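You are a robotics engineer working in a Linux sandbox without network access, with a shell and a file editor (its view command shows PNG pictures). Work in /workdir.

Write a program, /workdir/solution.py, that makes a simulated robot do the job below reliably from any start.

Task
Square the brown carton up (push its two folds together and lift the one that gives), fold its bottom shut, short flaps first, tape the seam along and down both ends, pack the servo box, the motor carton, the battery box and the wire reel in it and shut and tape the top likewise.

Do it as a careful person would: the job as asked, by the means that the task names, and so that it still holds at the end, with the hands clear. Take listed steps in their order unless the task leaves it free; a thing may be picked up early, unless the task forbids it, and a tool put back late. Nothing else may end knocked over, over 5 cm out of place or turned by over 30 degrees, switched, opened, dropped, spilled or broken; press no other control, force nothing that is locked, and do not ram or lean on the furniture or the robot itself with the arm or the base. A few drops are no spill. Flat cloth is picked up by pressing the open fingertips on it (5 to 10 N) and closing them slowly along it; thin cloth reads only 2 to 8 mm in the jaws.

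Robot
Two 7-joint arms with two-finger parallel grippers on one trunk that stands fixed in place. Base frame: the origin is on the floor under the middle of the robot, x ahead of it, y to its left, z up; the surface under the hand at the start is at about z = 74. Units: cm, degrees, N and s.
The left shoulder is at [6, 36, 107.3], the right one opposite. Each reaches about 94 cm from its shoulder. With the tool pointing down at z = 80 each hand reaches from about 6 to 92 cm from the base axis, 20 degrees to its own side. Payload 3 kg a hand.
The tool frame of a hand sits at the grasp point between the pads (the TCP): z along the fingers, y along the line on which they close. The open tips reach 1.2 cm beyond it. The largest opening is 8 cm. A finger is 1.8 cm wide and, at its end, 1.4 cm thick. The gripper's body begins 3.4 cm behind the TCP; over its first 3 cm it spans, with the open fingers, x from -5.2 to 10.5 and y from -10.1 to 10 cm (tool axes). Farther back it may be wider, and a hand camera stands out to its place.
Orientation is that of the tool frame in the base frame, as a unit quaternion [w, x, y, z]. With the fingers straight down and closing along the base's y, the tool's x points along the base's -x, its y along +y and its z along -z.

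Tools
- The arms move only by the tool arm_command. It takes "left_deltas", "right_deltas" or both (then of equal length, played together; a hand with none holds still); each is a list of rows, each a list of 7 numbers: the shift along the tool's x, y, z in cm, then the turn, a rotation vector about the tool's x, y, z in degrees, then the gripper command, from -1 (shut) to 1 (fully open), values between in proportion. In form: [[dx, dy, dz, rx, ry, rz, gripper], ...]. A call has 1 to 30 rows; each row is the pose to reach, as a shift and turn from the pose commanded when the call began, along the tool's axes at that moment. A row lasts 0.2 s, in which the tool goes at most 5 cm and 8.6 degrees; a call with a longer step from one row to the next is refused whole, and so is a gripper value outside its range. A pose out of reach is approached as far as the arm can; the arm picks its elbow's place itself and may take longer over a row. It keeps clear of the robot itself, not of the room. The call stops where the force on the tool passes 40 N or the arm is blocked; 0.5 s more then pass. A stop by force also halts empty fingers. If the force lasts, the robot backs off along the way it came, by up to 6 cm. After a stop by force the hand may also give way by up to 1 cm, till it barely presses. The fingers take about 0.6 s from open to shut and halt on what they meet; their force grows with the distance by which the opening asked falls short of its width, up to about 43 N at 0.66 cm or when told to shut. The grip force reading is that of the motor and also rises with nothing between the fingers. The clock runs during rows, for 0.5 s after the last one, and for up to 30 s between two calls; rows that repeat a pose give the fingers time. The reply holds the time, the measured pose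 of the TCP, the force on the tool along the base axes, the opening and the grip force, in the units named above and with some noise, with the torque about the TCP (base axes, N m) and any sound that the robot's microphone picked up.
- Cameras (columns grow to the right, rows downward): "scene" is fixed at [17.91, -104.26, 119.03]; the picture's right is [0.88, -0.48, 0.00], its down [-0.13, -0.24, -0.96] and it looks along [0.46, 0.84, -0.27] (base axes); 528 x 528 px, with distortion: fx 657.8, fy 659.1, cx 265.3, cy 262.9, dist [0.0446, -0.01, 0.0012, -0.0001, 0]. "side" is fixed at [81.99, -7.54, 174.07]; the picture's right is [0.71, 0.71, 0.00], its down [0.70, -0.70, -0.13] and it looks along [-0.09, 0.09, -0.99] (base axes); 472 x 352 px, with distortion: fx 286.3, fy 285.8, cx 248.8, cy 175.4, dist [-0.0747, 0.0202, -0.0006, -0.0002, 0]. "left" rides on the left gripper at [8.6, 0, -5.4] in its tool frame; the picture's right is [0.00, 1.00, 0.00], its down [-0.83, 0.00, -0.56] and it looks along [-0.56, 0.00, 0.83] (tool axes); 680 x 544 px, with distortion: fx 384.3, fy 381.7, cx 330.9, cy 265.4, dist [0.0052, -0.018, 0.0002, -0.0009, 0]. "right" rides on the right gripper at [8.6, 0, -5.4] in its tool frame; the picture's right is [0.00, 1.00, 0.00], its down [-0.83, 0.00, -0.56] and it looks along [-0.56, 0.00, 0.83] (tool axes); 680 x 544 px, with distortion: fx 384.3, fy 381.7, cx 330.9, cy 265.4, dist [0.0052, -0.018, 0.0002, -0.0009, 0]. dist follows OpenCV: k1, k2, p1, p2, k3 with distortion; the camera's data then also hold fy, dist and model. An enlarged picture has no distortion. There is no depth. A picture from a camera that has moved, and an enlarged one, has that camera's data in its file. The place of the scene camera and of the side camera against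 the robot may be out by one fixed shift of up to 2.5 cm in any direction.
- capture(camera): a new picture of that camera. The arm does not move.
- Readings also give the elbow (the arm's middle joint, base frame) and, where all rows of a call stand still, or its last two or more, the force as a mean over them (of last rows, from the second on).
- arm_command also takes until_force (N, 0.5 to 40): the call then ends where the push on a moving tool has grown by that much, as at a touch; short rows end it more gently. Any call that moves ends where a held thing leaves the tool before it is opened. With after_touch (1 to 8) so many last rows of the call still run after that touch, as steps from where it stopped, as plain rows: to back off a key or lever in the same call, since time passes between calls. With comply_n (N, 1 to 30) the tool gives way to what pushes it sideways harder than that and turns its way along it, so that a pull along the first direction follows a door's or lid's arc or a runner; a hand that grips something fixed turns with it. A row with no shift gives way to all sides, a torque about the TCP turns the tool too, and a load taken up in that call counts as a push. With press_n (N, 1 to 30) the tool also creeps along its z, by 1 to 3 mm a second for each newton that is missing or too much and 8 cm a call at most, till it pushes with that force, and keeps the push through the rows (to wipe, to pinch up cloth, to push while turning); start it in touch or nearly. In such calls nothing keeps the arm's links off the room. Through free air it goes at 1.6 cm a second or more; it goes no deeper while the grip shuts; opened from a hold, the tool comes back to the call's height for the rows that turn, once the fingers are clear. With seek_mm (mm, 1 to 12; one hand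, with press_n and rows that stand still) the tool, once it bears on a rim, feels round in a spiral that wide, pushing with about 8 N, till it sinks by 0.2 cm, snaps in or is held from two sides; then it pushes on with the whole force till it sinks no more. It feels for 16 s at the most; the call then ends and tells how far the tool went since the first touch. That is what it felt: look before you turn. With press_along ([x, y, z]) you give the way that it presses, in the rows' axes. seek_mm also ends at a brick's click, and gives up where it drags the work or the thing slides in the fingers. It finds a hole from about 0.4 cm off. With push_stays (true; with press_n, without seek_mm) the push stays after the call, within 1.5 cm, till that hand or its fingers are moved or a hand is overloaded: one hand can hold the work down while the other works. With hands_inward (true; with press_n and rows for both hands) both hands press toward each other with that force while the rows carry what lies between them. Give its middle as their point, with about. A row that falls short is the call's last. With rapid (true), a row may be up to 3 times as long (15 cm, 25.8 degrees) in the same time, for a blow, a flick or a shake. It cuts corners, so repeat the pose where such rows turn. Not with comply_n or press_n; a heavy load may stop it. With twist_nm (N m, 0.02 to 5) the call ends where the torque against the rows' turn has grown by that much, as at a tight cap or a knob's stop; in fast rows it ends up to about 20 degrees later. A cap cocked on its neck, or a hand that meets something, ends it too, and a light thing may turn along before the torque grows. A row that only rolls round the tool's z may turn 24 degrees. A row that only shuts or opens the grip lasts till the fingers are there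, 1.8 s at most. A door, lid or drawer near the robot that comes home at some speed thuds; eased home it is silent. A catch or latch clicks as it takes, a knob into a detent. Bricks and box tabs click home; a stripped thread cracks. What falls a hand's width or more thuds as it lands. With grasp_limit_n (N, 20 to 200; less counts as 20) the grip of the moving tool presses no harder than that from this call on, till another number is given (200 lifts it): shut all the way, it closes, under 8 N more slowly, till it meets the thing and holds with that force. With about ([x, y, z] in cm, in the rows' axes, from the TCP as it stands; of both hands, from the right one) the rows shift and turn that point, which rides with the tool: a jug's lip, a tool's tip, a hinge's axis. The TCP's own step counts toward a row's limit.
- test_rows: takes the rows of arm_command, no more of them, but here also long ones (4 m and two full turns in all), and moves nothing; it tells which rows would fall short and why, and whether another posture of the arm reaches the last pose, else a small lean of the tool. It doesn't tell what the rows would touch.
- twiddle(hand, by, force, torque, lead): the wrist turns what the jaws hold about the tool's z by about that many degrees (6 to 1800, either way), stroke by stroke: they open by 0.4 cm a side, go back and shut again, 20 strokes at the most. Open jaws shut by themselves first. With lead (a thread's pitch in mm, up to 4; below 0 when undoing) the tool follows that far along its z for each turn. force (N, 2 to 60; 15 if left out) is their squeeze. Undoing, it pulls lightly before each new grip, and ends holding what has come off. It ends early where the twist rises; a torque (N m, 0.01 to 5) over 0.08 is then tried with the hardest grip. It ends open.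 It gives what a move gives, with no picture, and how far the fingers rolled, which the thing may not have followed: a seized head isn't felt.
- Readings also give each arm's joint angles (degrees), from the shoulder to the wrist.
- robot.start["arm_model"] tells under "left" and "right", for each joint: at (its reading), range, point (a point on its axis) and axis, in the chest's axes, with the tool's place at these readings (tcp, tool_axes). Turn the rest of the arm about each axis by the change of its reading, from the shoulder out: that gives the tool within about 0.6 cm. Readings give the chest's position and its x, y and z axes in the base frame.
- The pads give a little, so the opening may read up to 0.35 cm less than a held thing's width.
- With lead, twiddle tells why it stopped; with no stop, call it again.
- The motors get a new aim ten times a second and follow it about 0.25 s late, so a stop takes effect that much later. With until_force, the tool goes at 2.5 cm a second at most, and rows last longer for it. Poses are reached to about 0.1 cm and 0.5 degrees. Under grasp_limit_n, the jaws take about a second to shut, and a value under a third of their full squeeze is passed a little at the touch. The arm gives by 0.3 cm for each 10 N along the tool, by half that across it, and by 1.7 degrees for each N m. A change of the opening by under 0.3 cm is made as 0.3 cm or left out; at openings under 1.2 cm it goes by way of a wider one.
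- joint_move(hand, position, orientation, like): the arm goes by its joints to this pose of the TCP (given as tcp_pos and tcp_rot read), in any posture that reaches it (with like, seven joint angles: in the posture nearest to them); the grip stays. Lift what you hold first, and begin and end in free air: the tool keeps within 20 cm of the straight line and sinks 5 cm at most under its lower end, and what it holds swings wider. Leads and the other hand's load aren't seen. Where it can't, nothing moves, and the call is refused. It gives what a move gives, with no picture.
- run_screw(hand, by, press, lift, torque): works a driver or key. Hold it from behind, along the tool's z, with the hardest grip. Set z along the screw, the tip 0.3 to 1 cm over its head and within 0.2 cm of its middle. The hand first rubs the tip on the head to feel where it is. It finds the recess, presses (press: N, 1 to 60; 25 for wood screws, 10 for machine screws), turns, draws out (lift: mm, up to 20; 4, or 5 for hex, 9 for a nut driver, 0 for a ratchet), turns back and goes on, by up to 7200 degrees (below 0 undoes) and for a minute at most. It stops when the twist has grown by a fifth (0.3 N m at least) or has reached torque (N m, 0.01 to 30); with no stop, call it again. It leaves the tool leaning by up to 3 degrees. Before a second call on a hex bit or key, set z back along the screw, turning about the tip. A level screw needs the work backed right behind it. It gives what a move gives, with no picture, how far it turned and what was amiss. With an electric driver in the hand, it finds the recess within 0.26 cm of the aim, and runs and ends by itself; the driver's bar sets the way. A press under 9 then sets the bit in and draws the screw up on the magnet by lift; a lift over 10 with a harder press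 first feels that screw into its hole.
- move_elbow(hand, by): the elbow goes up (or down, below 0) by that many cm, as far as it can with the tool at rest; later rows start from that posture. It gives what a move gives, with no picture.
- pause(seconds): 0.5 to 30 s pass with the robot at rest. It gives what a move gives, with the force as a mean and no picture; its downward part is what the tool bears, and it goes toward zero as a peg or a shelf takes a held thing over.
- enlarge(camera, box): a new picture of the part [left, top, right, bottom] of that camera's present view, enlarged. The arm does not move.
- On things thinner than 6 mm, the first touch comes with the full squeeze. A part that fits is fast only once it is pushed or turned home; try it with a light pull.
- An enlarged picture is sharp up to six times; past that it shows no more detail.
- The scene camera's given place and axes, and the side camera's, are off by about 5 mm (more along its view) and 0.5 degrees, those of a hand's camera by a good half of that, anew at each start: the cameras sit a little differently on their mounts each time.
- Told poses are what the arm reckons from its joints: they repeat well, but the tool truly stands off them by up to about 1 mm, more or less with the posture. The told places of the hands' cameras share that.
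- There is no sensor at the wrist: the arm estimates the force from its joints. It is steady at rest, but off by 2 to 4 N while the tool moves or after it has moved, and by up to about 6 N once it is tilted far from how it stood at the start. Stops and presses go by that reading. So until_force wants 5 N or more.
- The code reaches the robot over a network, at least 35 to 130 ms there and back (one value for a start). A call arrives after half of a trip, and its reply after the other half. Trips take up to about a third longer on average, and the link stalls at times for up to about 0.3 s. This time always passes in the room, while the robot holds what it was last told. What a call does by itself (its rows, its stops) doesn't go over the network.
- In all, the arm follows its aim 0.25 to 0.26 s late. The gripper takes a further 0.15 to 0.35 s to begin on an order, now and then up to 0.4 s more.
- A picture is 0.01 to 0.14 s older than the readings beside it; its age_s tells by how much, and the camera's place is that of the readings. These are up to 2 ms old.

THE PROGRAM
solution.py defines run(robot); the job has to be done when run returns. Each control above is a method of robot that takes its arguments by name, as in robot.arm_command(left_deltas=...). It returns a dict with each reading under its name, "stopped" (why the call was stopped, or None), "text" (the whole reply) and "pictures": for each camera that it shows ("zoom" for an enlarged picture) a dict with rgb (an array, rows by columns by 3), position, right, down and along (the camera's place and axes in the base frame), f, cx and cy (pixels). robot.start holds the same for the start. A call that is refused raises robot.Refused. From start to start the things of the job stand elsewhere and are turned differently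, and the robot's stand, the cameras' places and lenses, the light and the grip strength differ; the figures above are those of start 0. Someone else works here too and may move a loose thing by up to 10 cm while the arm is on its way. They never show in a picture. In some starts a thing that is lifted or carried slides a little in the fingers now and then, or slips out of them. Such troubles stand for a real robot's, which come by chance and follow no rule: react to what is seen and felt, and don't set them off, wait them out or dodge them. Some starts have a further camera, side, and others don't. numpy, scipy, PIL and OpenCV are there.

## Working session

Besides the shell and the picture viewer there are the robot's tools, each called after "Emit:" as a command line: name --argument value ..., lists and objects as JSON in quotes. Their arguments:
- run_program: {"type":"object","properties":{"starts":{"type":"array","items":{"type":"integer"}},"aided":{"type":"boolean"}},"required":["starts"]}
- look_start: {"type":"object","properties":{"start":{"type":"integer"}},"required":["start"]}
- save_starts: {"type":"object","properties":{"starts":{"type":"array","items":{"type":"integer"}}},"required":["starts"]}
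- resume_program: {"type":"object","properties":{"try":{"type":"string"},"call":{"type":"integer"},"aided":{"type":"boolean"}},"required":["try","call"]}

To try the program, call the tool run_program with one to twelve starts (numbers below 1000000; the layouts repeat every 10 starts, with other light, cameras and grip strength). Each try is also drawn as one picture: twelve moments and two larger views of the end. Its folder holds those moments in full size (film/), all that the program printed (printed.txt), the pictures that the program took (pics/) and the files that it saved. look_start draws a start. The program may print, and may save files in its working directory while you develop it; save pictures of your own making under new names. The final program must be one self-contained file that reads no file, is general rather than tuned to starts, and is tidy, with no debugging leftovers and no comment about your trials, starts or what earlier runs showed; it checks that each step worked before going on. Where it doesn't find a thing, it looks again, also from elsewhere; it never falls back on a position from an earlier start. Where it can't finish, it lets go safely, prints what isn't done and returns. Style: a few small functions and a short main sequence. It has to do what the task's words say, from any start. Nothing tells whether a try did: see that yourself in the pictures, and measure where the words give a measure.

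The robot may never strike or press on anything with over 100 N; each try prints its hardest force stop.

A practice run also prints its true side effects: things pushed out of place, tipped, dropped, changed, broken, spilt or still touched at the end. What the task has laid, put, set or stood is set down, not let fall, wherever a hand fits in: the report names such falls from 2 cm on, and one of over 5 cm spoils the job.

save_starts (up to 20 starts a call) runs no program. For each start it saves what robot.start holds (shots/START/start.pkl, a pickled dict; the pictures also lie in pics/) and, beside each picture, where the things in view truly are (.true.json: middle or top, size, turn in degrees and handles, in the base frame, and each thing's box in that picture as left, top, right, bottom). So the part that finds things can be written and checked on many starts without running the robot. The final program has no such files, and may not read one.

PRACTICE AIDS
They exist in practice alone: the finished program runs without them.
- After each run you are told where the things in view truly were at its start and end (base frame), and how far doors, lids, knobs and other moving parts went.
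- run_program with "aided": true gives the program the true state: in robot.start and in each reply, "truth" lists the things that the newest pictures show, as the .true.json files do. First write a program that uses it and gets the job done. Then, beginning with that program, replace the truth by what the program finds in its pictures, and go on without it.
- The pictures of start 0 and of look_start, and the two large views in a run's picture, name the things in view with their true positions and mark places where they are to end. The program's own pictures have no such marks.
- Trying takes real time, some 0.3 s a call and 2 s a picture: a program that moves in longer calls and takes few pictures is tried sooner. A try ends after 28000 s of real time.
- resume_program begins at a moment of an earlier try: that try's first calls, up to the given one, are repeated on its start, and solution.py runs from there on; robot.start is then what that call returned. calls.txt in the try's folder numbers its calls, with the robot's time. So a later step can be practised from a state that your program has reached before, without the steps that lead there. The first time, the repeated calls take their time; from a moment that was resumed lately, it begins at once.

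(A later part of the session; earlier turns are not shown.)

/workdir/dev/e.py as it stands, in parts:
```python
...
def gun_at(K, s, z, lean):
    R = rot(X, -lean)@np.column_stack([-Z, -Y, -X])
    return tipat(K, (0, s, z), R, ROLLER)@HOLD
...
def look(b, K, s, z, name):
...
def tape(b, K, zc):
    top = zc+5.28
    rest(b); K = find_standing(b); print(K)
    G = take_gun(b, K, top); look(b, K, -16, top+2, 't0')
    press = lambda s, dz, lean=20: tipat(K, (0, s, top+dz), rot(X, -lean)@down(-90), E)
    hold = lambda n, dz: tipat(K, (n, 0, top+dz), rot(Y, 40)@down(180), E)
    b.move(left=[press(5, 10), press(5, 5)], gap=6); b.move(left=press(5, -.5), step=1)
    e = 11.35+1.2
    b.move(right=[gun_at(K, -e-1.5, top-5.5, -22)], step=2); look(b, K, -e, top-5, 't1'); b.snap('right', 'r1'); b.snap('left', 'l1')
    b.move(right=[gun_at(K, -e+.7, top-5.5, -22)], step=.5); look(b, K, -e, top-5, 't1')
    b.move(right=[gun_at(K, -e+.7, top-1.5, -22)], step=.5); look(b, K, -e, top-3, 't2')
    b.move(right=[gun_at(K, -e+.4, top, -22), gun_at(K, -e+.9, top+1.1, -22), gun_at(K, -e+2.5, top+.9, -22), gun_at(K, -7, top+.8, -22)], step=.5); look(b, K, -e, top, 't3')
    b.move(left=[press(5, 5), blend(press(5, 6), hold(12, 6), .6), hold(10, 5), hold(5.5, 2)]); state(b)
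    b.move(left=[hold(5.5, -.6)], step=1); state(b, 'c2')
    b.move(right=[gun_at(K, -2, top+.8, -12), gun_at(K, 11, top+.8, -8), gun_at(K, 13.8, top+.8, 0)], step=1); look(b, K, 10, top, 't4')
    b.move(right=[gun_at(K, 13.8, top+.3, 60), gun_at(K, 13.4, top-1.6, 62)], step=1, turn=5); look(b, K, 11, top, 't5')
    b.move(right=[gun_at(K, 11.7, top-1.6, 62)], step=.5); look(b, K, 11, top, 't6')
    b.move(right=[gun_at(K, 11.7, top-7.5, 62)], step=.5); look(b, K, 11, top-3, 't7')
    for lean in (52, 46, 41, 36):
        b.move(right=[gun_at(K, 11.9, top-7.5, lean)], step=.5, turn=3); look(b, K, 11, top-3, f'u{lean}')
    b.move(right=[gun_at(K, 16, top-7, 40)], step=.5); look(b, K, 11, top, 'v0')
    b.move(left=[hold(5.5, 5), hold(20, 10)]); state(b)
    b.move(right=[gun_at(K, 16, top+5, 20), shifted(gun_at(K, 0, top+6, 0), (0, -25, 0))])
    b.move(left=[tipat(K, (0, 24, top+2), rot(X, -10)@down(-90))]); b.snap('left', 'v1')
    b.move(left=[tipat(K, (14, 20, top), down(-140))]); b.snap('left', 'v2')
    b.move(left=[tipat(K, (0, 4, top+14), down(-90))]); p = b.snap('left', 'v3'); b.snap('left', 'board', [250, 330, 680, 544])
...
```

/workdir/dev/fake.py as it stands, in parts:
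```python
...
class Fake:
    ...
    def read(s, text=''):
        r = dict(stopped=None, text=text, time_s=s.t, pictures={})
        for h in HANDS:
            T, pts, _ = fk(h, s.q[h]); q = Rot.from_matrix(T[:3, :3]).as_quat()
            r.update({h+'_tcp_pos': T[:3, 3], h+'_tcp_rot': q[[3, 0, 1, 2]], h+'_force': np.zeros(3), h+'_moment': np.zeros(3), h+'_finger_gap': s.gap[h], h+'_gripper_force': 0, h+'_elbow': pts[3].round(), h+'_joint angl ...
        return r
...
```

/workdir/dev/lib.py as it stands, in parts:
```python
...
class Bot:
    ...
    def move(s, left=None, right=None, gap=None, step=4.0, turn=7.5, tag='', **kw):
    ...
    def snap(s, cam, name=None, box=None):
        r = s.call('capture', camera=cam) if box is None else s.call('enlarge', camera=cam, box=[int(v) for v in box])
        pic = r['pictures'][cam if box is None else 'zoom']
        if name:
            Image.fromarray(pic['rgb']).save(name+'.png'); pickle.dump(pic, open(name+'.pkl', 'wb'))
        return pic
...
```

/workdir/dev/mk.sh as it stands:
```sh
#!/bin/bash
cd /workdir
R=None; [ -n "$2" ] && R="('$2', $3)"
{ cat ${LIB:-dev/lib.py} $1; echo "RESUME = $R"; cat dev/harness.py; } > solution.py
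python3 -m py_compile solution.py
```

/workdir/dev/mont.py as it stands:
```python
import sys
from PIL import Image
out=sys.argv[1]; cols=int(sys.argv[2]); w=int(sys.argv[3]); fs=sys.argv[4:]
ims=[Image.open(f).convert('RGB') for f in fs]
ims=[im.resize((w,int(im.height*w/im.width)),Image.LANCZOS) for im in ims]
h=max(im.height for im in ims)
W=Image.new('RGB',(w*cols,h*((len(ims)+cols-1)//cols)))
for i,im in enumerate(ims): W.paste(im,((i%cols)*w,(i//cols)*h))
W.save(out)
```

Emit:
resume_program --try "025_start7" --call 84 --aided true

```text
start 7: the program ran to its end; ended at 199 s after 46 calls; force stops 0; side effects: sp gun is still touched; picture: runs/026_start7/film.png
truly, at the start (base frame, cm): brown carton middle [71.0, 0.5, 74.2], turned -90.0 degrees; servo box middle [66.9, 36.7, 76.1], turned 76.0 degrees; brown carton inside top [66.5, 0.5, 81.8], turned -90.0 degrees; motor carton middle [69.9, 45.0, 75.9], turned 158.0 degrees; battery box middle [77.1, 33.4, 76.0], turned 67.0 degrees; wire reel middle [80.1, 41.9, 76.0], turned 72.0 degrees; brown carton back bottom flap middle [62.1, -14.5, 75.1], turned to 0.0 degrees (shut 90.0, open 0.0); brown carton front bottom flap middle [62.1, 0.5, 74.2], turned to 0.0 degrees (shut 90.0, open 0.0); brown carton left bottom flap middle [62.5, 4.0, 74.8], turned to 0.0 degrees (shut 90.0, open 0.0); brown carton right bottom flap middle [62.5, -18.0, 74.4], turned to -0.0 degrees (shut 90.0, open 0.0); brown carton back wall middle [71.0, -14.5, 75.1], turned to 178.0 degrees (shut 90.0, open 0.0); brown carton left wall middle [71.0, 4.0, 74.8], turned to 2.0 degrees (shut 90.0, open 0.0); brown carton right wall middle [71.0, -18.1, 74.4], turned to 2.0 degrees (shut 90.0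, open 0.0); spares tray middle [73.5, 39.2, 74.6], turned 72.0 degrees; brown carton back top flap middle [79.9, -14.5, 75.1], turned to 0.0 degrees (shut 90.0, open 0.0); brown carton front top flap middle [79.9, 0.5, 74.2], turned to 0.0 degrees (shut 90.0, open 0.0)
truly, at the end (base frame, cm): brown carton middle [69.3, -0.9, 86.6], turned 163.0 degrees; servo box middle [66.9, 36.7, 76.1], turned 76.0 degrees; brown carton inside top [67.1, -8.2, 91.1], turned 163.0 degrees; motor carton middle [69.9, 45.0, 75.9], turned 158.0 degrees; battery box middle [77.1, 33.4, 76.0], turned 67.0 degrees; wire reel middle [80.1, 41.9, 76.0], turned 72.0 degrees; red tape gun middle [70.7, -35.0, 111.7], turned -168.0 degrees; brown carton right bottom flap middle [60.0, -6.1, 91.3], turned to 90.0 degrees (shut 90.0, open 0.0); brown carton back bottom flap middle [65.9, -11.9, 91.7], turned to 90.1 degrees (shut 90.0, open 0.0); brown carton front bottom flap middle [68.2, -4.6, 91.7], turned to 90.3 degrees (shut 90.0, open 0.0); brown carton left bottom flap middle [74.1, -10.4, 91.3], turned to 90.0 degrees (shut 90.0, open 0.0); brown carton right wall middle [56.4, -5.0, 86.6], turned to 89.9 degrees (shut 90.0, open 0.0); brown carton back wall middle [64.8, -15.6, 86.6], turned to 90.1 degrees (shut 90.0, open 0.0); brown carton left wall middle [77.8, -11.5, 86.6], turned to 89.9 degrees (shut 90.0, open 0.0); brown carton right top flap middle [56.4, -5.0, 78.2], turned to -0.0 degrees (shut 90.0, open 0.0); brown carton back top flap middle [64.8, -15.5, 77.8], turned to 1.1 degrees (shut 90.0, open 0.0)
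truly, parts that move: brown carton back bottom flap turns from 90 (shut) to 0 (open) degrees: 0 at the start, 0 to 90.3 on the way, 90.1 at the end; brown carton front bottom flap turns from 90 (shut) to 0 (open) degrees: 0 at the start, 0 to 90.3 on the way, 90.3 at the end; brown carton left bottom flap turns from 90 (shut) to 0 (open) degrees: 0 at the start, 0 to 90 on the way, 90 at the end; brown carton right bottom flap turns from 90 (shut) to 0 (open) degrees: -0 at the start, -0 to 90 on the way, 90 at the end; brown carton back wall turns from 90 (shut) to 0 (open) degrees: 178 at the start, 90.1 to 178 on the way, 90.1 at the end; brown carton left wall turns from 90 (shut) to 0 (open) degrees: 2 at the start, 2 to 89.9 on the way, 89.9 at the end; brown carton right wall turns from 90 (shut) to 0 (open) degrees: 2 at the start, 2 to 89.9 on the way, 89.9 at the end; brown carton back top flap turns from 90 (shut) to 0 (open) degrees: 0 at the start, 0 to 1.1 on the way, 1.1 at the end
F [2.45 8.14 1.3] [-3.5, -5.5, 39.0, 155.7, 142.1, 68.9, -40.4]
      gun lean 60 roller [0.07 12.38 15.54]
#97  R[41.3 0.9 95.5] F[-6 6 4] g2.2 off 0.5,2 heard: rip
    bbf=90 btf=1 bw=90 fbf=90 ftf=2 lbf=90 ltf=0 lw=90 rbf=90 rtf=0 rw=90 body [68.9, -1.0, 86.6] yaw 161.0 tilt 90 [35.51, 36.31, 121.19] [17.68, -31.9, 137.49]
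      M [0.84 0.41 0.72] F [3.51 7.57 3.9] [-4.4, 8.9, 37.2, 153.7, 139.7, 72.0, -52.5]
      gun lean 60 roller [0.11 12.25 9.67]
#101  R[43.3 0.1 97.8] F[-1 4 -1] g2.2
    bbf=90 btf=1 bw=90 fbf=90 ftf=1 lbf=90 ltf=0 lw=90 rbf=90 rtf=0 rw=90 body [68.9, -1.0, 86.6] yaw 161.0 tilt 90 [35.51, 36.31, 121.19] [15.9, -32.0, 138.2]
      M [0.91 0.39 0.63] F [3.07 2.08 -1] [-5.8, 5.2, 37.0, 152.4, 137.7, 70.3, -37.7]
      gun lean 50 roller [0.1 12.31 9.68]
#105  R[44.7 -0.4 99] F[0 4 0] g2.2
    bbf=90 btf=1 bw=90 fbf=90 ftf=1 lbf=90 ltf=0 lw=90 rbf=90 rtf=0 rw=90 body [68.9, -1.0, 86.6] yaw 161.0 tilt 90 [35.51, 36.31, 121.19] [15.09, -32.09, 138.38]
      M [0.86 0.57 0.67] F [4.01 1.26 0.1] [-6.6, 3.7, 36.4, 151.2, 135.8, 69.3, -28.9]
      gun lean 44 roller [0.05 12.55 9.68]
#109  R[45.6 -0.7 100] F[-8 5 7] g2.2 off 0.6,1
    bbf=90 btf=1 bw=90 fbf=90 ftf=2 lbf=90 ltf=0 lw=90 rbf=90 rtf=0 rw=90 body [69.1, -0.9, 86.6] yaw 161.0 tilt 90 [35.6, 36.31, 121.21] [14.8, -32.2, 138.5]
      M [0.68 0.62 0.87] F [2.04 8.95 7] [-7.1, 2.9, 35.9, 150.2, 134.4, 69.1, -22.1]
      gun lean 39 roller [0.13 12.82 9.95]
#113  R[46.9 -1.1 100.8] F[-10 5 7] g2.2 off 0.7,1
    bbf=90 btf=1 bw=90 fbf=90 ftf=2 lbf=90 ltf=0 lw=90 rbf=90 rtf=0 rw=90 body [69.6, -0.9, 86.6] yaw 163.0 tilt 90 [35.6, 36.31, 121.21] [14.79, -32.39, 138.5]
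      M [0.76 0.48 0.96] F [1.63 11.25 7.4] [-7.8, 2.7, 35.3, 148.8, 132.6, 68.6, -15.4]
      gun lean 34 roller [0.23 12.9 10.07]
#117  R[42.6 0.3 100.6] F[3 3 1] g2.2
    bbf=90 btf=1 bw=90 fbf=90 ftf=1 lbf=90 ltf=0 lw=90 rbf=90 rtf=0 rw=90 body [69.5, -1.0, 86.6] yaw 163.0 tilt 90 [35.5, 36.31, 121.29] [11.49, -31.41, 139.1]
      M [0.31 0.61 0.35] F [3.9 -1.34 0.9] [-4.5, -2.4, 37.9, 154.3, 140.1, 68.8, -21.5]
      gun lean 39 roller [0.01 16.14 10.43]
#121  L[72.9 10.6 103.5] F[-1 0 0] g6.0
    bbf=90 btf=1 bw=90 fbf=90 ftf=1 lbf=90 ltf=0 lw=90 rbf=90 rtf=0 rw=90 body [69.3, -0.9, 86.6] yaw 163.0 tilt 90 [33.3, 41.2, 124.5] [11.59, -31.4, 139.09]
#123  R[69.1 -34.4 115.6] F[3 2 0] g2.2 heard: snap
#124  L[43.4 0.1 95.1] F[0 -1 0] g6.0
#126  L[52.1 11.7 93.1] F[-1 -2 0] g6.0
#128  L[62.4 -6.9 107.1] F[-2 -1 -1] g6.0
```

```bash
cd /workdir; R=$(ls runs | tail -1); cut -c1-200 runs/$R/printed.txt | grep -v bbf | head -50; python3 dev/mont.py /tmp/m.png 3 520 runs/$R/{t5,t6,t7,u46,u36,v0,v1,v2,board}.png
```

```text
#85  R[56.1 -4.7 110.4] F[4 3 -1] g2.2 heard: rip, rip, rip, rip
      M [0.13 0.27 0.53] F [4.18 -3.26 -1.1] [-9.8, -1.2, 29.5, 136.8, 121.1, 63.9, 37.4]
      gun lean -0 roller [0.02 14.05 18.39]
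#89  R[40.1 1.2 101.5] F[4 3 -1] g2.2
      M [0.31 0.34 0.6] F [4.47 -2.3 -1.4] [-2.3, -7.6, 40.2, 157.2, 145.1, 68.5, -41.6]
      gun lean 61 roller [-0.06 13.44 15.79]
#93  R[41.3 0.8 101.4] F[-7 5 1] g2.2 off 0.5,2 heard: rip
      M [1.11 0.44 0.62] F [2.45 8.14 1.3] [-3.5, -5.5, 39.0, 155.7, 142.1, 68.9, -40.4]
      gun lean 60 roller [0.07 12.38 15.54]
#97  R[41.3 0.9 95.5] F[-6 6 4] g2.2 off 0.5,2 heard: rip
      M [0.84 0.41 0.72] F [3.51 7.57 3.9] [-4.4, 8.9, 37.2, 153.7, 139.7, 72.0, -52.5]
      gun lean 60 roller [0.11 12.25 9.67]
#101  R[43.3 0.1 97.8] F[-1 4 -1] g2.2
      M [0.91 0.39 0.63] F [3.07 2.08 -1] [-5.8, 5.2, 37.0, 152.4, 137.7, 70.3, -37.7]
      gun lean 50 roller [0.1 12.31 9.68]
#105  R[44.7 -0.4 99] F[0 4 0] g2.2
      M [0.86 0.57 0.67] F [4.01 1.26 0.1] [-6.6, 3.7, 36.4, 151.2, 135.8, 69.3, -28.9]
      gun lean 44 roller [0.05 12.55 9.68]
#109  R[45.6 -0.7 100] F[-8 5 7] g2.2 off 0.6,1
      M [0.68 0.62 0.87] F [2.04 8.95 7] [-7.1, 2.9, 35.9, 150.2, 134.4, 69.1, -22.1]
      gun lean 39 roller [0.13 12.82 9.95]
#113  R[46.9 -1.1 100.8] F[-10 5 7] g2.2 off 0.7,1
      M [0.76 0.48 0.96] F [1.63 11.25 7.4] [-7.8, 2.7, 35.3, 148.8, 132.6, 68.6, -15.4]
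      gun lean 34 roller [0.23 12.9 10.07]
#117  R[42.6 0.3 100.6] F[3 3 1] g2.2
      M [0.31 0.61 0.35] F [3.9 -1.34 0.9] [-4.5, -2.4, 37.9, 154.3, 140.1, 68.8, -21.5]
      gun lean 39 roller [0.01 16.14 10.43]
#121  L[72.9 10.6 103.5] F[-1 0 0] g6.0
#123  R[69.1 -34.4 115.6] F[3 2 0] g2.2 heard: snap
#124  L[43.4 0.1 95.1] F[0 -1 0] g6.0
#126  L[52.1 11.7 93.1] F[-1 -2 0] g6.0
#128  L[62.4 -6.9 107.1] F[-2 -1 -1] g6.0
```

View /tmp/m.png

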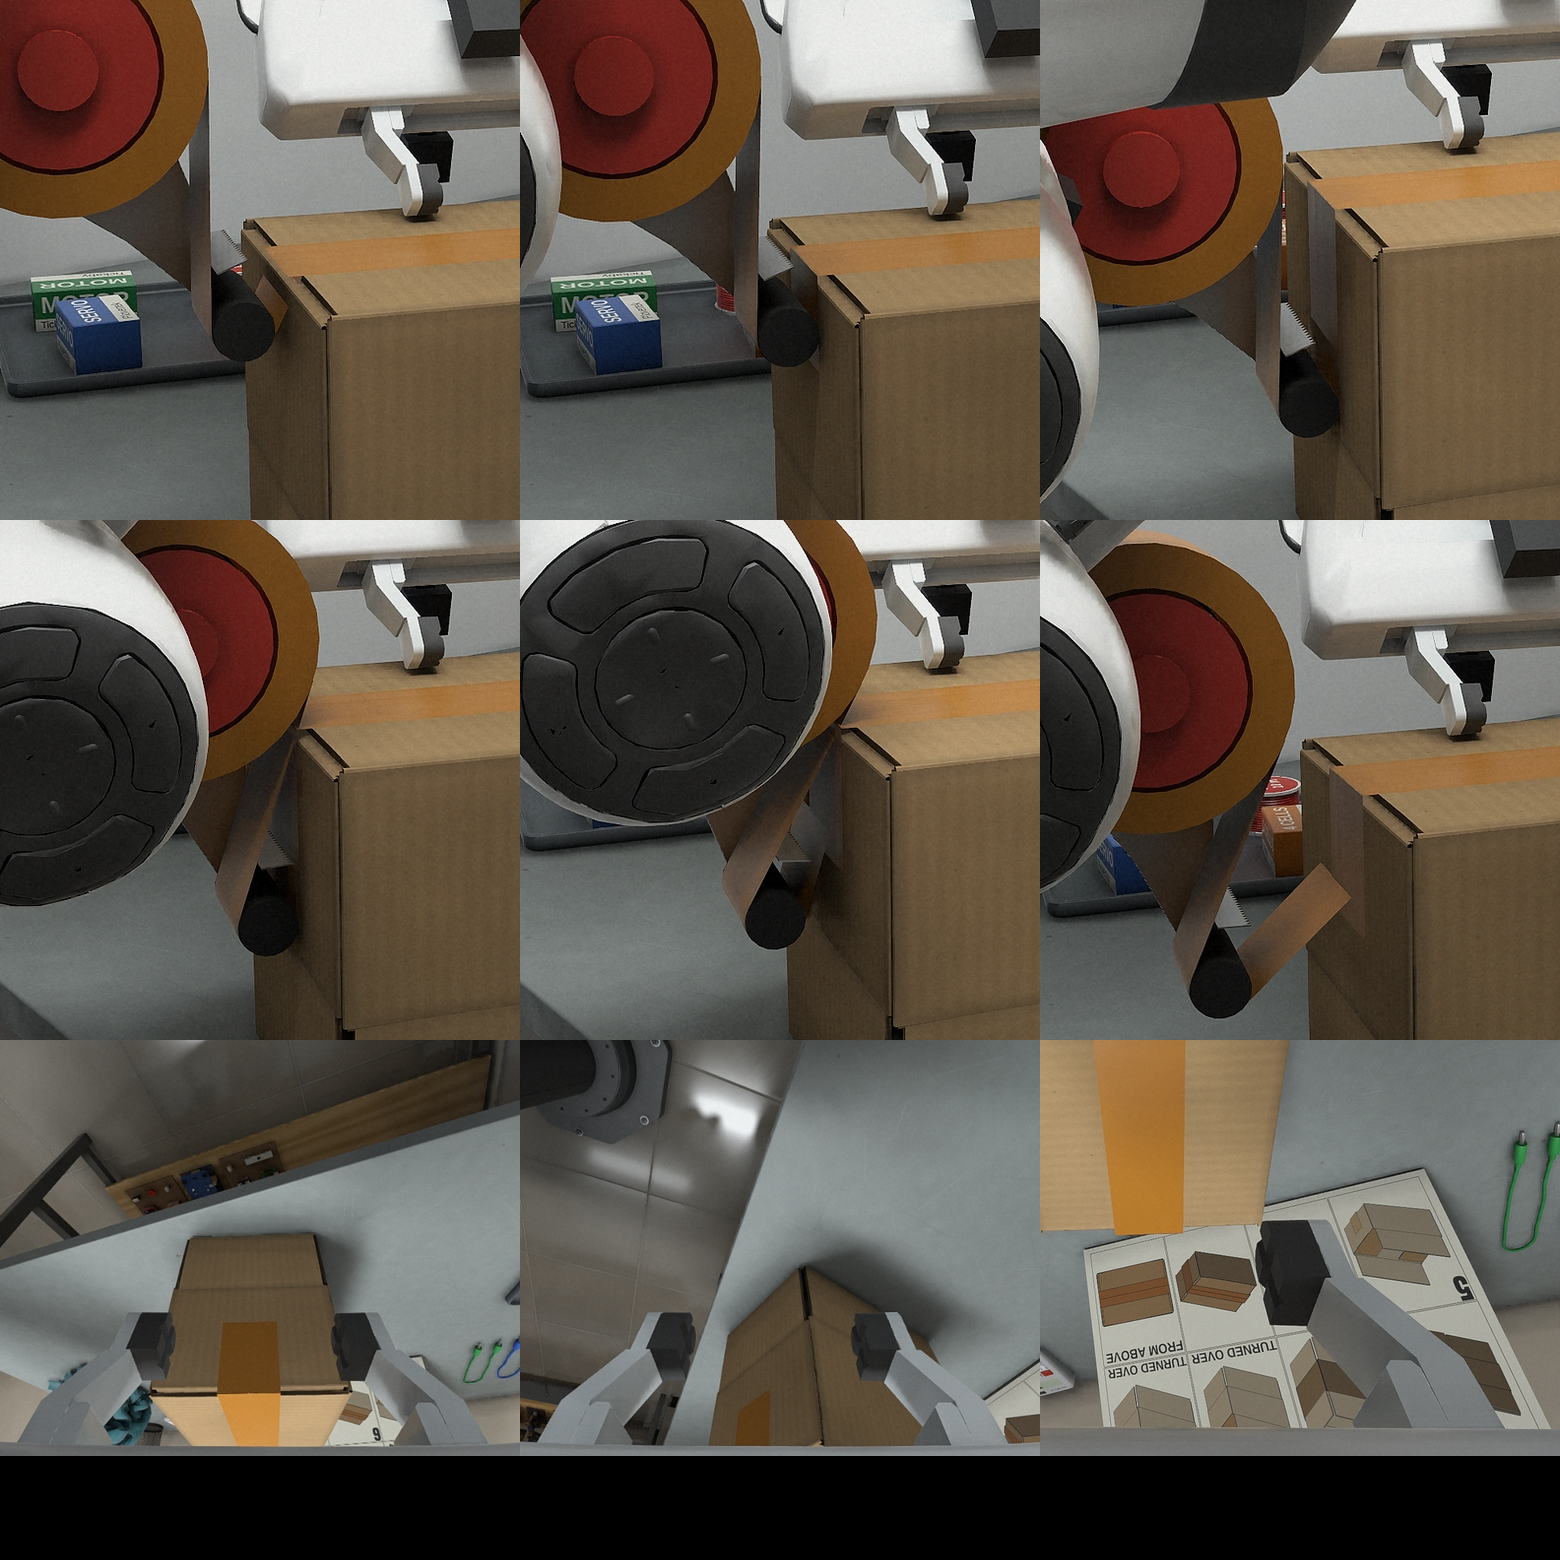

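```bash
cd /workdir; python3 - <<'EOF'
s=open('/workdir/dev/e.py').read()
i=s.index("    b.move(right=[gun_at(K, 11.7, top-7.5, 62)]"); j=s.index("    b.move(left=[hold(5.5, 5), hold(20, 10)])")
s=s[:i]+'''    b.move(right=[gun_at(K, 11.7, top-5.8, 62)], step=.5); look(b, K, 11, top-3, 't7')
    for lean in (50, 45, 41, 37, 33):
        b.move(right=[gun_at(K, 11.9, top-5.8, lean)], step=.5, turn=3); look(b, K, 11, top-3, f'u{lean}')
    b.move(right=[gun_at(K, 16, top-5.8, 40)], step=.5); look(b, K, 11, top, 'v0')
'''+s[j:]
open('/workdir/dev/e.py','w').write(s)
EOF
dev/mk.sh dev/e.py 026_start7 96
```

```text
(no output)
```

Emit:
resume_program --try "026_start7" --call 96 --aided true

```text
start 7: the program ran to its end; ended at 204 s after 38 calls; force stops 0; side effects: sp gun is still touched; picture: runs/027_start7/film.png
truly, at the start (base frame, cm): brown carton middle [71.0, 0.5, 74.2], turned -90.0 degrees; servo box middle [66.9, 36.7, 76.1], turned 76.0 degrees; brown carton inside top [66.5, 0.5, 81.8], turned -90.0 degrees; motor carton middle [69.9, 45.0, 75.9], turned 158.0 degrees; battery box middle [77.1, 33.4, 76.0], turned 67.0 degrees; wire reel middle [80.1, 41.9, 76.0], turned 72.0 degrees; brown carton back bottom flap middle [62.1, -14.5, 75.1], turned to 0.0 degrees (shut 90.0, open 0.0); brown carton front bottom flap middle [62.1, 0.5, 74.2], turned to 0.0 degrees (shut 90.0, open 0.0); brown carton left bottom flap middle [62.5, 4.0, 74.8], turned to 0.0 degrees (shut 90.0, open 0.0); brown carton right bottom flap middle [62.5, -18.0, 74.4], turned to -0.0 degrees (shut 90.0, open 0.0); brown carton back wall middle [71.0, -14.5, 75.1], turned to 178.0 degrees (shut 90.0, open 0.0); brown carton left wall middle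 [71.0, 4.0, 74.8], turned to 2.0 degrees (shut 90.0, open 0.0); brown carton right wall middle [71.0, -18.1, 74.4], turned to 2.0 degrees (shut 90.0, open 0.0); spares tray middle [73.5, 39.2, 74.6], turned 72.0 degrees; brown carton back top flap middle [79.9, -14.5, 75.1], turned to 0.0 degrees (shut 90.0, open 0.0); brown carton front top flap middle [79.9, 0.5, 74.2], turned to 0.0 degrees (shut 90.0, open 0.0)
truly, at the end (base frame, cm): brown carton middle [68.9, -0.9, 86.6], turned 161.0 degrees; servo box middle [66.9, 36.7, 76.1], turned 76.0 degrees; brown carton inside top [66.4, -8.2, 91.1], turned 161.0 degrees; motor carton middle [69.9, 45.0, 75.9], turned 158.0 degrees; battery box middle [77.1, 33.4, 76.0], turned 67.0 degrees; wire reel middle [80.1, 41.9, 76.0], turned 72.0 degrees; red tape gun middle [70.6, -35.0, 111.7], turned 159.0 degrees; brown carton right bottom flap middle [59.4, -5.8, 91.3], turned to 90.0 degrees (shut 90.0, open 0.0); brown carton back bottom flap middle [65.2, -11.8, 91.7], turned to 90.1 degrees (shut 90.0, open 0.0); brown carton front bottom flap middle [67.7, -4.5, 91.7], turned to 90.3 degrees (shut 90.0, open 0.0); brown carton left bottom flap middle [73.4, -10.5, 91.3], turned to 90.0 degrees (shut 90.0, open 0.0); brown carton right wall middle [55.8, -4.6, 86.6], turned to 89.9 degrees (shut 90.0, open 0.0); brown carton back wall middle [64.0, -15.5, 86.6], turned to 90.1 degrees (shut 90.0, open 0.0); brown carton left wall middle [77.0, -11.8, 86.6], turned to 89.9 degrees (shut 90.0, open 0.0); brown carton right top flap middle [55.8, -4.6, 78.2], turned to -0.0 degrees (shut 90.0, open 0.0); brown carton back top flap middle [64.0, -15.4, 77.8], turned to 0.9 degrees (shut 90.0, open 0.0)
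truly, parts that move: brown carton back bottom flap turns from 90 (shut) to 0 (open) degrees: 0 at the start, 0 to 90.3 on the way, 90.1 at the end; brown carton front bottom flap turns from 90 (shut) to 0 (open) degrees: 0 at the start, 0 to 90.3 on the way, 90.3 at the end; brown carton left bottom flap turns from 90 (shut) to 0 (open) degrees: 0 at the start, 0 to 90 on the way, 90 at the end; brown carton right bottom flap turns from 90 (shut) to 0 (open) degrees: -0 at the start, -0 to 90 on the way, 90 at the end; brown carton back wall turns from 90 (shut) to 0 (open) degrees: 178 at the start, 90.1 to 178 on the way, 90.1 at the end; brown carton left wall turns from 90 (shut) to 0 (open) degrees: 2 at the start, 2 to 89.9 on the way, 89.9 at the end; brown carton right wall turns from 90 (shut) to 0 (open) degrees: 2 at the start, 2 to 89.9 on the way, 89.9 at the end; brown carton back top flap turns from 90 (shut) to 0 (open) degrees: 0 at the start, 0 to 0.9 on the way, 0.9 at the end
3]
      M [1 0.58 0.78] F [3.09 7.84 3.3] [-4.4, 4.6, 38.1, 154.4, 140.5, 71.1, -48.9]
      gun lean 60 roller [0.11 12.37 11.28]
#101  R[43.8 -0.1 99.9] F[0 4 0] g2.2
    bbf=90 btf=1 bw=90 fbf=90 ftf=1 lbf=90 ltf=0 lw=90 rbf=90 rtf=0 rw=90 body [68.9, -1.0, 86.6] yaw 161.0 tilt 90 [35.5, 36.29, 121.2] [13.41, -31.7, 138.8]
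      M [0.99 0.4 0.88] F [3.55 0.77 -0.5] [-5.6, 0.7, 37.0, 152.7, 138.0, 69.3, -31.6]
      gun lean 48 roller [0.05 12.35 11.41]
#105  R[45 -0.5 100.8] F[-2 5 0] g2.2
    bbf=90 btf=1 bw=90 fbf=90 ftf=1 lbf=90 ltf=0 lw=90 rbf=90 rtf=0 rw=90 body [68.9, -1.0, 86.6] yaw 161.0 tilt 90 [35.5, 36.29, 121.2] [13.09, -31.92, 138.89]
      M [0.89 0.41 0.66] F [3.6 3.56 0] [-6.1, -0.1, 36.3, 151.5, 136.3, 68.6, -24.6]
      gun lean 43 roller [0.02 12.52 11.4]
#109  R[46 -0.9 101.5] F[0 5 0] g2.2 heard: snap
    bbf=90 btf=1 bw=90 fbf=90 ftf=1 lbf=90 ltf=0 lw=90 rbf=90 rtf=0 rw=90 body [68.9, -1.0, 86.6] yaw 161.0 tilt 90 [35.5, 36.29, 121.2] [13.09, -32.01, 138.9]
      M [0.95 0.42 0.69] F [4.93 2.23 0] [-6.6, -0.2, 35.6, 150.4, 134.7, 68.2, -19.1]
      gun lean 39 roller [0.05 12.53 11.43]
#113  R[46.8 -1.1 102.3] F[-7 6 5] g2.2 off 0.5,1
    bbf=90 btf=1 bw=90 fbf=90 ftf=1 lbf=90 ltf=0 lw=90 rbf=90 rtf=0 rw=90 body [68.9, -1.0, 86.6] yaw 161.0 tilt 90 [35.5, 36.29, 121.2] [12.92, -32.1, 138.99]
      M [1.02 0.64 0.38] F [3.1 8.7 5.4] [-6.9, -0.6, 35.1, 149.3, 133.4, 67.6, -13.5]
      gun lean 35 roller [0.1 12.82 11.61]
#117  R[47.8 -1.5 102.9] F[-10 5 10] g2.2 off 0.6,2
    bbf=90 btf=1 bw=90 fbf=90 ftf=2 lbf=90 ltf=0 lw=90 rbf=90 rtf=0 rw=90 body [69.1, -0.9, 86.6] yaw 161.0 tilt 90 [35.59, 36.28, 121.21] [13.09, -32.19, 138.88]
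      M [1 0.52 0.81] F [0.93 11.42 9.6] [-7.4, -0.4, 34.4, 148.2, 131.9, 67.7, -8.1]
      gun lean 30 roller [0.19 13.17 11.74]
#121  R[42.6 0.3 101.7] F[4 2 0] g2.2
    bbf=90 btf=1 bw=90 fbf=90 ftf=1 lbf=90 ltf=0 lw=90 rbf=90 rtf=0 rw=90 body [69.0, -1.0, 86.6] yaw 161.0 tilt 90 [35.5, 36.31, 121.31] [10.2, -31.2, 139.3]
      M [0.19 0.53 0.52] F [3.26 -3.38 0.5] [-3.6, -4.8, 37.4, 154.6, 140.4, 68.5, -19.4]
      gun lean 39 roller [0.01 16.14 11.63]
#125  L[72.9 10.6 103.5] F[-1 1 -2] g6.0
    bbf=90 btf=1 bw=90 fbf=90 ftf=1 lbf=90 ltf=0 lw=90 rbf=90 rtf=0 rw=90 body [68.9, -0.9, 86.6] yaw 161.0 tilt 90 [33.3, 41.2, 124.49] [10.11, -31.2, 139.4]
#127  R[69 -34.3 115.6] F[5 2 0] g2.2
#128  L[43.3 0.1 95.1] F[0 -1 1] g6.0
#130  L[52.1 11.7 93] F[-1 -1 1] g6.0
#132  L[62.3 -6.9 107.1] F[-2 -1 1] g6.0
```

```bash
cd /workdir; R=$(ls runs | tail -1); cut -c1-200 runs/$R/printed.txt | grep -v bbf | head -50; python3 dev/mont.py /tmp/m.png 3 480 runs/$R/{u45,u41,u37,u33,v0,v1}.png
```

```text
      gun lean 60 roller [0.07 12.38 15.54]
#97  R[41.3 0.9 97.2] F[-6 6 3] g2.2 off 0.5,2 heard: rip
      M [1 0.58 0.78] F [3.09 7.84 3.3] [-4.4, 4.6, 38.1, 154.4, 140.5, 71.1, -48.9]
      gun lean 60 roller [0.11 12.37 11.28]
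#101  R[43.8 -0.1 99.9] F[0 4 0] g2.2
      M [0.99 0.4 0.88] F [3.55 0.77 -0.5] [-5.6, 0.7, 37.0, 152.7, 138.0, 69.3, -31.6]
      gun lean 48 roller [0.05 12.35 11.41]
#105  R[45 -0.5 100.8] F[-2 5 0] g2.2
      M [0.89 0.41 0.66] F [3.6 3.56 0] [-6.1, -0.1, 36.3, 151.5, 136.3, 68.6, -24.6]
      gun lean 43 roller [0.02 12.52 11.4]
#109  R[46 -0.9 101.5] F[0 5 0] g2.2 heard: snap
      M [0.95 0.42 0.69] F [4.93 2.23 0] [-6.6, -0.2, 35.6, 150.4, 134.7, 68.2, -19.1]
      gun lean 39 roller [0.05 12.53 11.43]
#113  R[46.8 -1.1 102.3] F[-7 6 5] g2.2 off 0.5,1
      M [1.02 0.64 0.38] F [3.1 8.7 5.4] [-6.9, -0.6, 35.1, 149.3, 133.4, 67.6, -13.5]
      gun lean 35 roller [0.1 12.82 11.61]
#117  R[47.8 -1.5 102.9] F[-10 5 10] g2.2 off 0.6,2
      M [1 0.52 0.81] F [0.93 11.42 9.6] [-7.4, -0.4, 34.4, 148.2, 131.9, 67.7, -8.1]
      gun lean 30 roller [0.19 13.17 11.74]
#121  R[42.6 0.3 101.7] F[4 2 0] g2.2
      M [0.19 0.53 0.52] F [3.26 -3.38 0.5] [-3.6, -4.8, 37.4, 154.6, 140.4, 68.5, -19.4]
      gun lean 39 roller [0.01 16.14 11.63]
#125  L[72.9 10.6 103.5] F[-1 1 -2] g6.0
#127  R[69 -34.3 115.6] F[5 2 0] g2.2
#128  L[43.3 0.1 95.1] F[0 -1 1] g6.0
#130  L[52.1 11.7 93] F[-1 -1 1] g6.0
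#132  L[62.3 -6.9 107.1] F[-2 -1 1] g6.0
```

View /tmp/m.png

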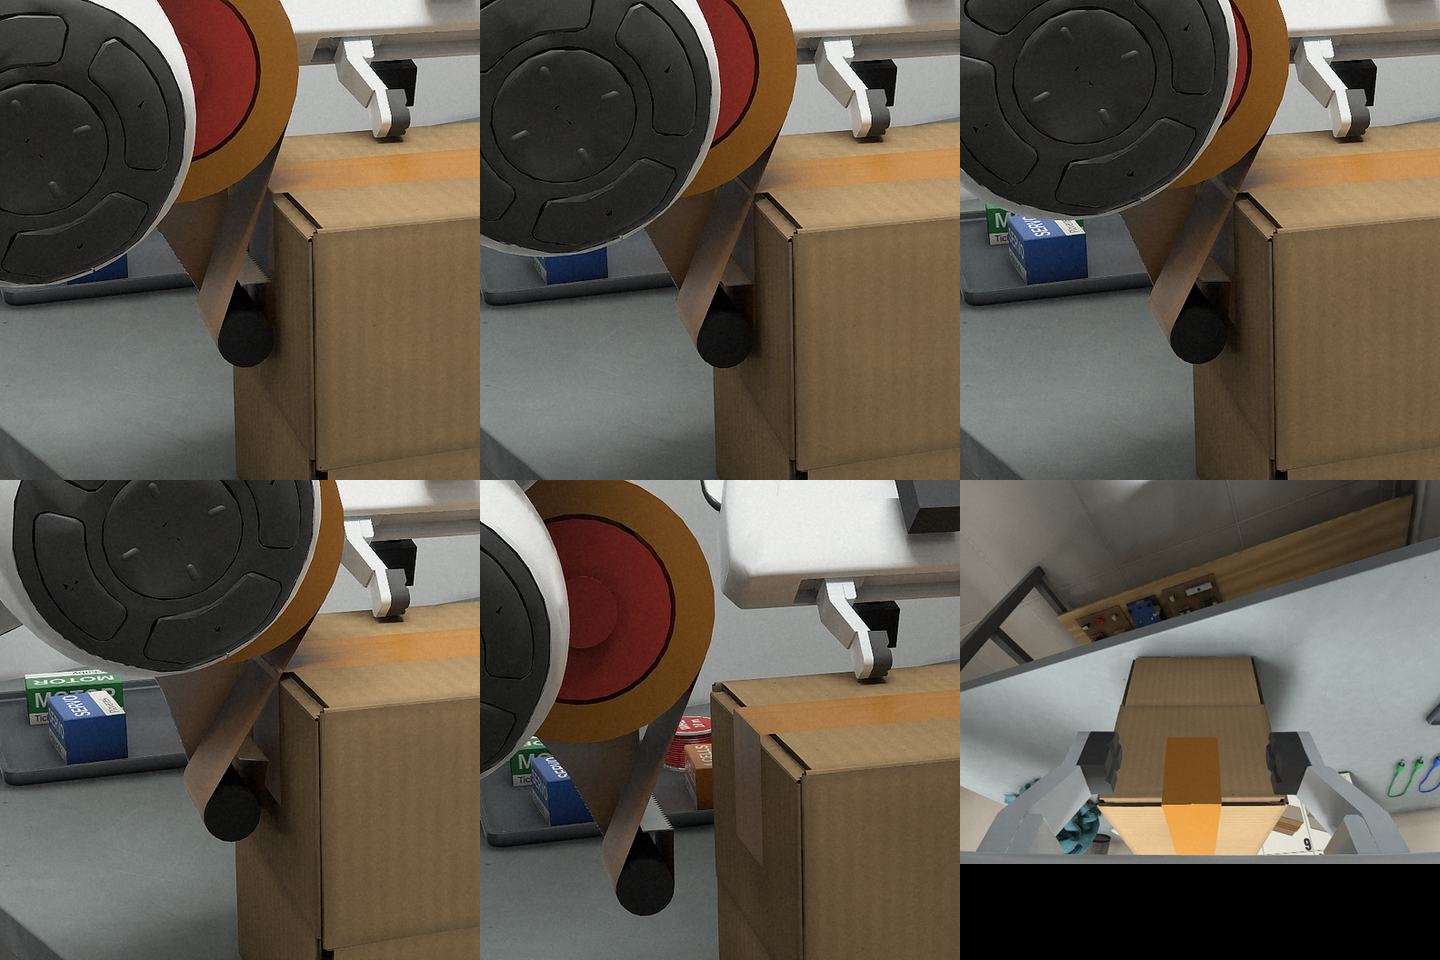

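```bash
cd /workdir
cp dev/e.py dev/e3.py; python3 - <<'EOF'
import json,glob,numpy as np
for s in range(20):
    T={}
    for f in glob.glob(f'/workdir/shots/{s}/pics/*.true.json'):
        d=json.load(open(f)); d=d if isinstance(d,list) else d.get('things',d)
        for t in d: T[t['name']]=t
    o=f'{s:2d} '
    for n in ('brown carton','red tape gun','spares tray','servo box','motor carton','battery box','wire reel'):
        t=T.get(n); o+=f"| {t['centre'][0]:.0f},{t['centre'][1]:.0f},{t['yaw']:.0f} " if t else '| - '
    o+=' '.join(f"{np.hypot(T[n]['centre'][0]-6,T[n]['centre'][1]-36):.0f}" for n in ('servo box','motor carton','battery box','wire reel') if n in T)
    print(o, [T[n]['size'] for n in ('servo box',) if n in T], len(glob.glob(f'/workdir/shots/{s}/pics/*.png')))
print(T.keys())
EOF
```

```text
 0 | 76,-5,-91 | 77,-41,-14 | 74,20,-179 | 79,15,-175 | 70,15,-93 | 78,25,176 | 69,25,-179 76 67 73 64 [[6.2, 4.4, 3.4]] 4
 1 | 71,4,-91 | 71,-36,4 | - | 79,34,-99 | 76,25,-17 | 68,36,-108 | 66,28,-103 73 71 62 60 [[6.2, 4.4, 3.4]] 4
 2 | 74,1,-103 | 75,-38,7 | - | 72,25,99 | 72,34,-179 | 83,26,90 | 82,35,95 67 66 77 76 [[6.2, 4.4, 3.4]] 4
 3 | 67,2,-81 | - | 70,32,-178 | 74,27,-174 | 66,27,-92 | 74,38,177 | 65,38,-178 69 60 68 59 [[6.2, 4.4, 3.4]] 4
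 4 | 68,5,-69 | - | 75,34,172 | 78,28,176 | 70,30,-102 | 80,39,167 | 71,40,172 73 64 74 65 [[6.2, 4.4, 3.4]] 4
 5 | 74,2,-104 | - | 71,42,124 | 69,35,128 | 64,43,-150 | 78,41,119 | 73,49,124 63 58 72 68 [[6.2, 4.4, 3.4]] 4
 6 | 73,0,-110 | - | - | 76,37,-9 | 84,34,73 | 74,26,-18 | 82,24,-13 70 78 68 77 [[6.2, 4.4, 3.4]] 4
 7 | 71,0,-90 | - | 74,39,72 | 67,37,76 | 70,45,158 | 77,33,67 | 80,42,72 61 65 71 74 [[6.2, 4.4, 3.4]] 4
 8 | 73,-1,-100 | 78,-37,-11 | - | 84,20,-179 | 75,21,-97 | 84,31,172 | 75,31,177 79 70 78 69 [[6.2, 4.4, 3.4]] 4
 9 | 69,-10,-73 | - | 74,29,-178 | 79,24,-174 | 70,24,-92 | 78,35,177 | 70,35,-178 74 65 73 64 [[6.2, 4.4, 3.4]] 4
10 | 76,-5,-91 | - | - | 79,15,-175 | 70,15,-93 | 78,25,176 | 69,25,-179 76 67 73 64 [[6.2, 4.4, 3.4]] 4
11 | 71,4,-91 | - | 72,31,-103 | 79,34,-99 | 76,25,-17 | 68,36,-108 | 66,28,-103 73 71 62 60 [[6.2, 4.4, 3.4]] 4
12 | 74,1,-103 | 75,-38,7 | 77,30,95 | 72,25,99 | 72,34,-179 | 83,26,90 | 82,35,95 67 66 77 76 [[6.2, 4.4, 3.4]] 4
13 | 67,2,-81 | 73,-32,2 | - | 74,27,-174 | 66,27,-92 | 74,38,177 | 65,38,-178 69 60 68 59 [[6.2, 4.4, 3.4]] 4
14 | 68,5,-69 | 74,-27,3 | - | 78,28,176 | 70,30,-102 | 80,39,167 | 71,40,172 73 64 74 65 [[6.2, 4.4, 3.4]] 4
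15 | - | 72,-34,0 | 71,42,124 | 69,35,128 | 64,43,-150 | 78,41,119 | 73,49,124 63 58 72 68 [[6.2, 4.4, 3.4]] 4
16 | 73,0,-110 | 84,-39,-17 | - | 76,37,-9 | 84,34,73 | 74,26,-18 | 82,24,-13 70 78 68 77 [[6.2, 4.4, 3.4]] 4
17 | 71,0,-90 | - | 74,39,72 | 67,37,76 | 70,45,158 | 77,33,67 | 80,42,72 61 65 71 74 [[6.2, 4.4, 3.4]] 4
18 | 73,-1,-100 | 78,-37,-11 | 79,26,177 | 84,20,-179 | 75,21,-97 | 84,31,172 | 75,31,177 79 70 78 69 [[6.2, 4.4, 3.4]] 4
19 | 69,-10,-73 | - | 74,29,-178 | 79,24,-174 | 70,24,-92 | 78,35,177 | 70,35,-178 74 65 73 64 [[6.2, 4.4, 3.4]] 4
dict_keys(['brown carton', 'servo box', 'brown carton inside', 'motor carton', 'battery box', 'wire reel', 'brown carton left bottom flap', 'brown carton front bottom flap', 'brown carton left wall', 'brown carton back bottom flap', 'brown carton back wall', 'brown carton right bottom flap', 'brown carton left top flap', 'brown carton front top flap', 'brown carton back top flap', 'spares tray'])
```

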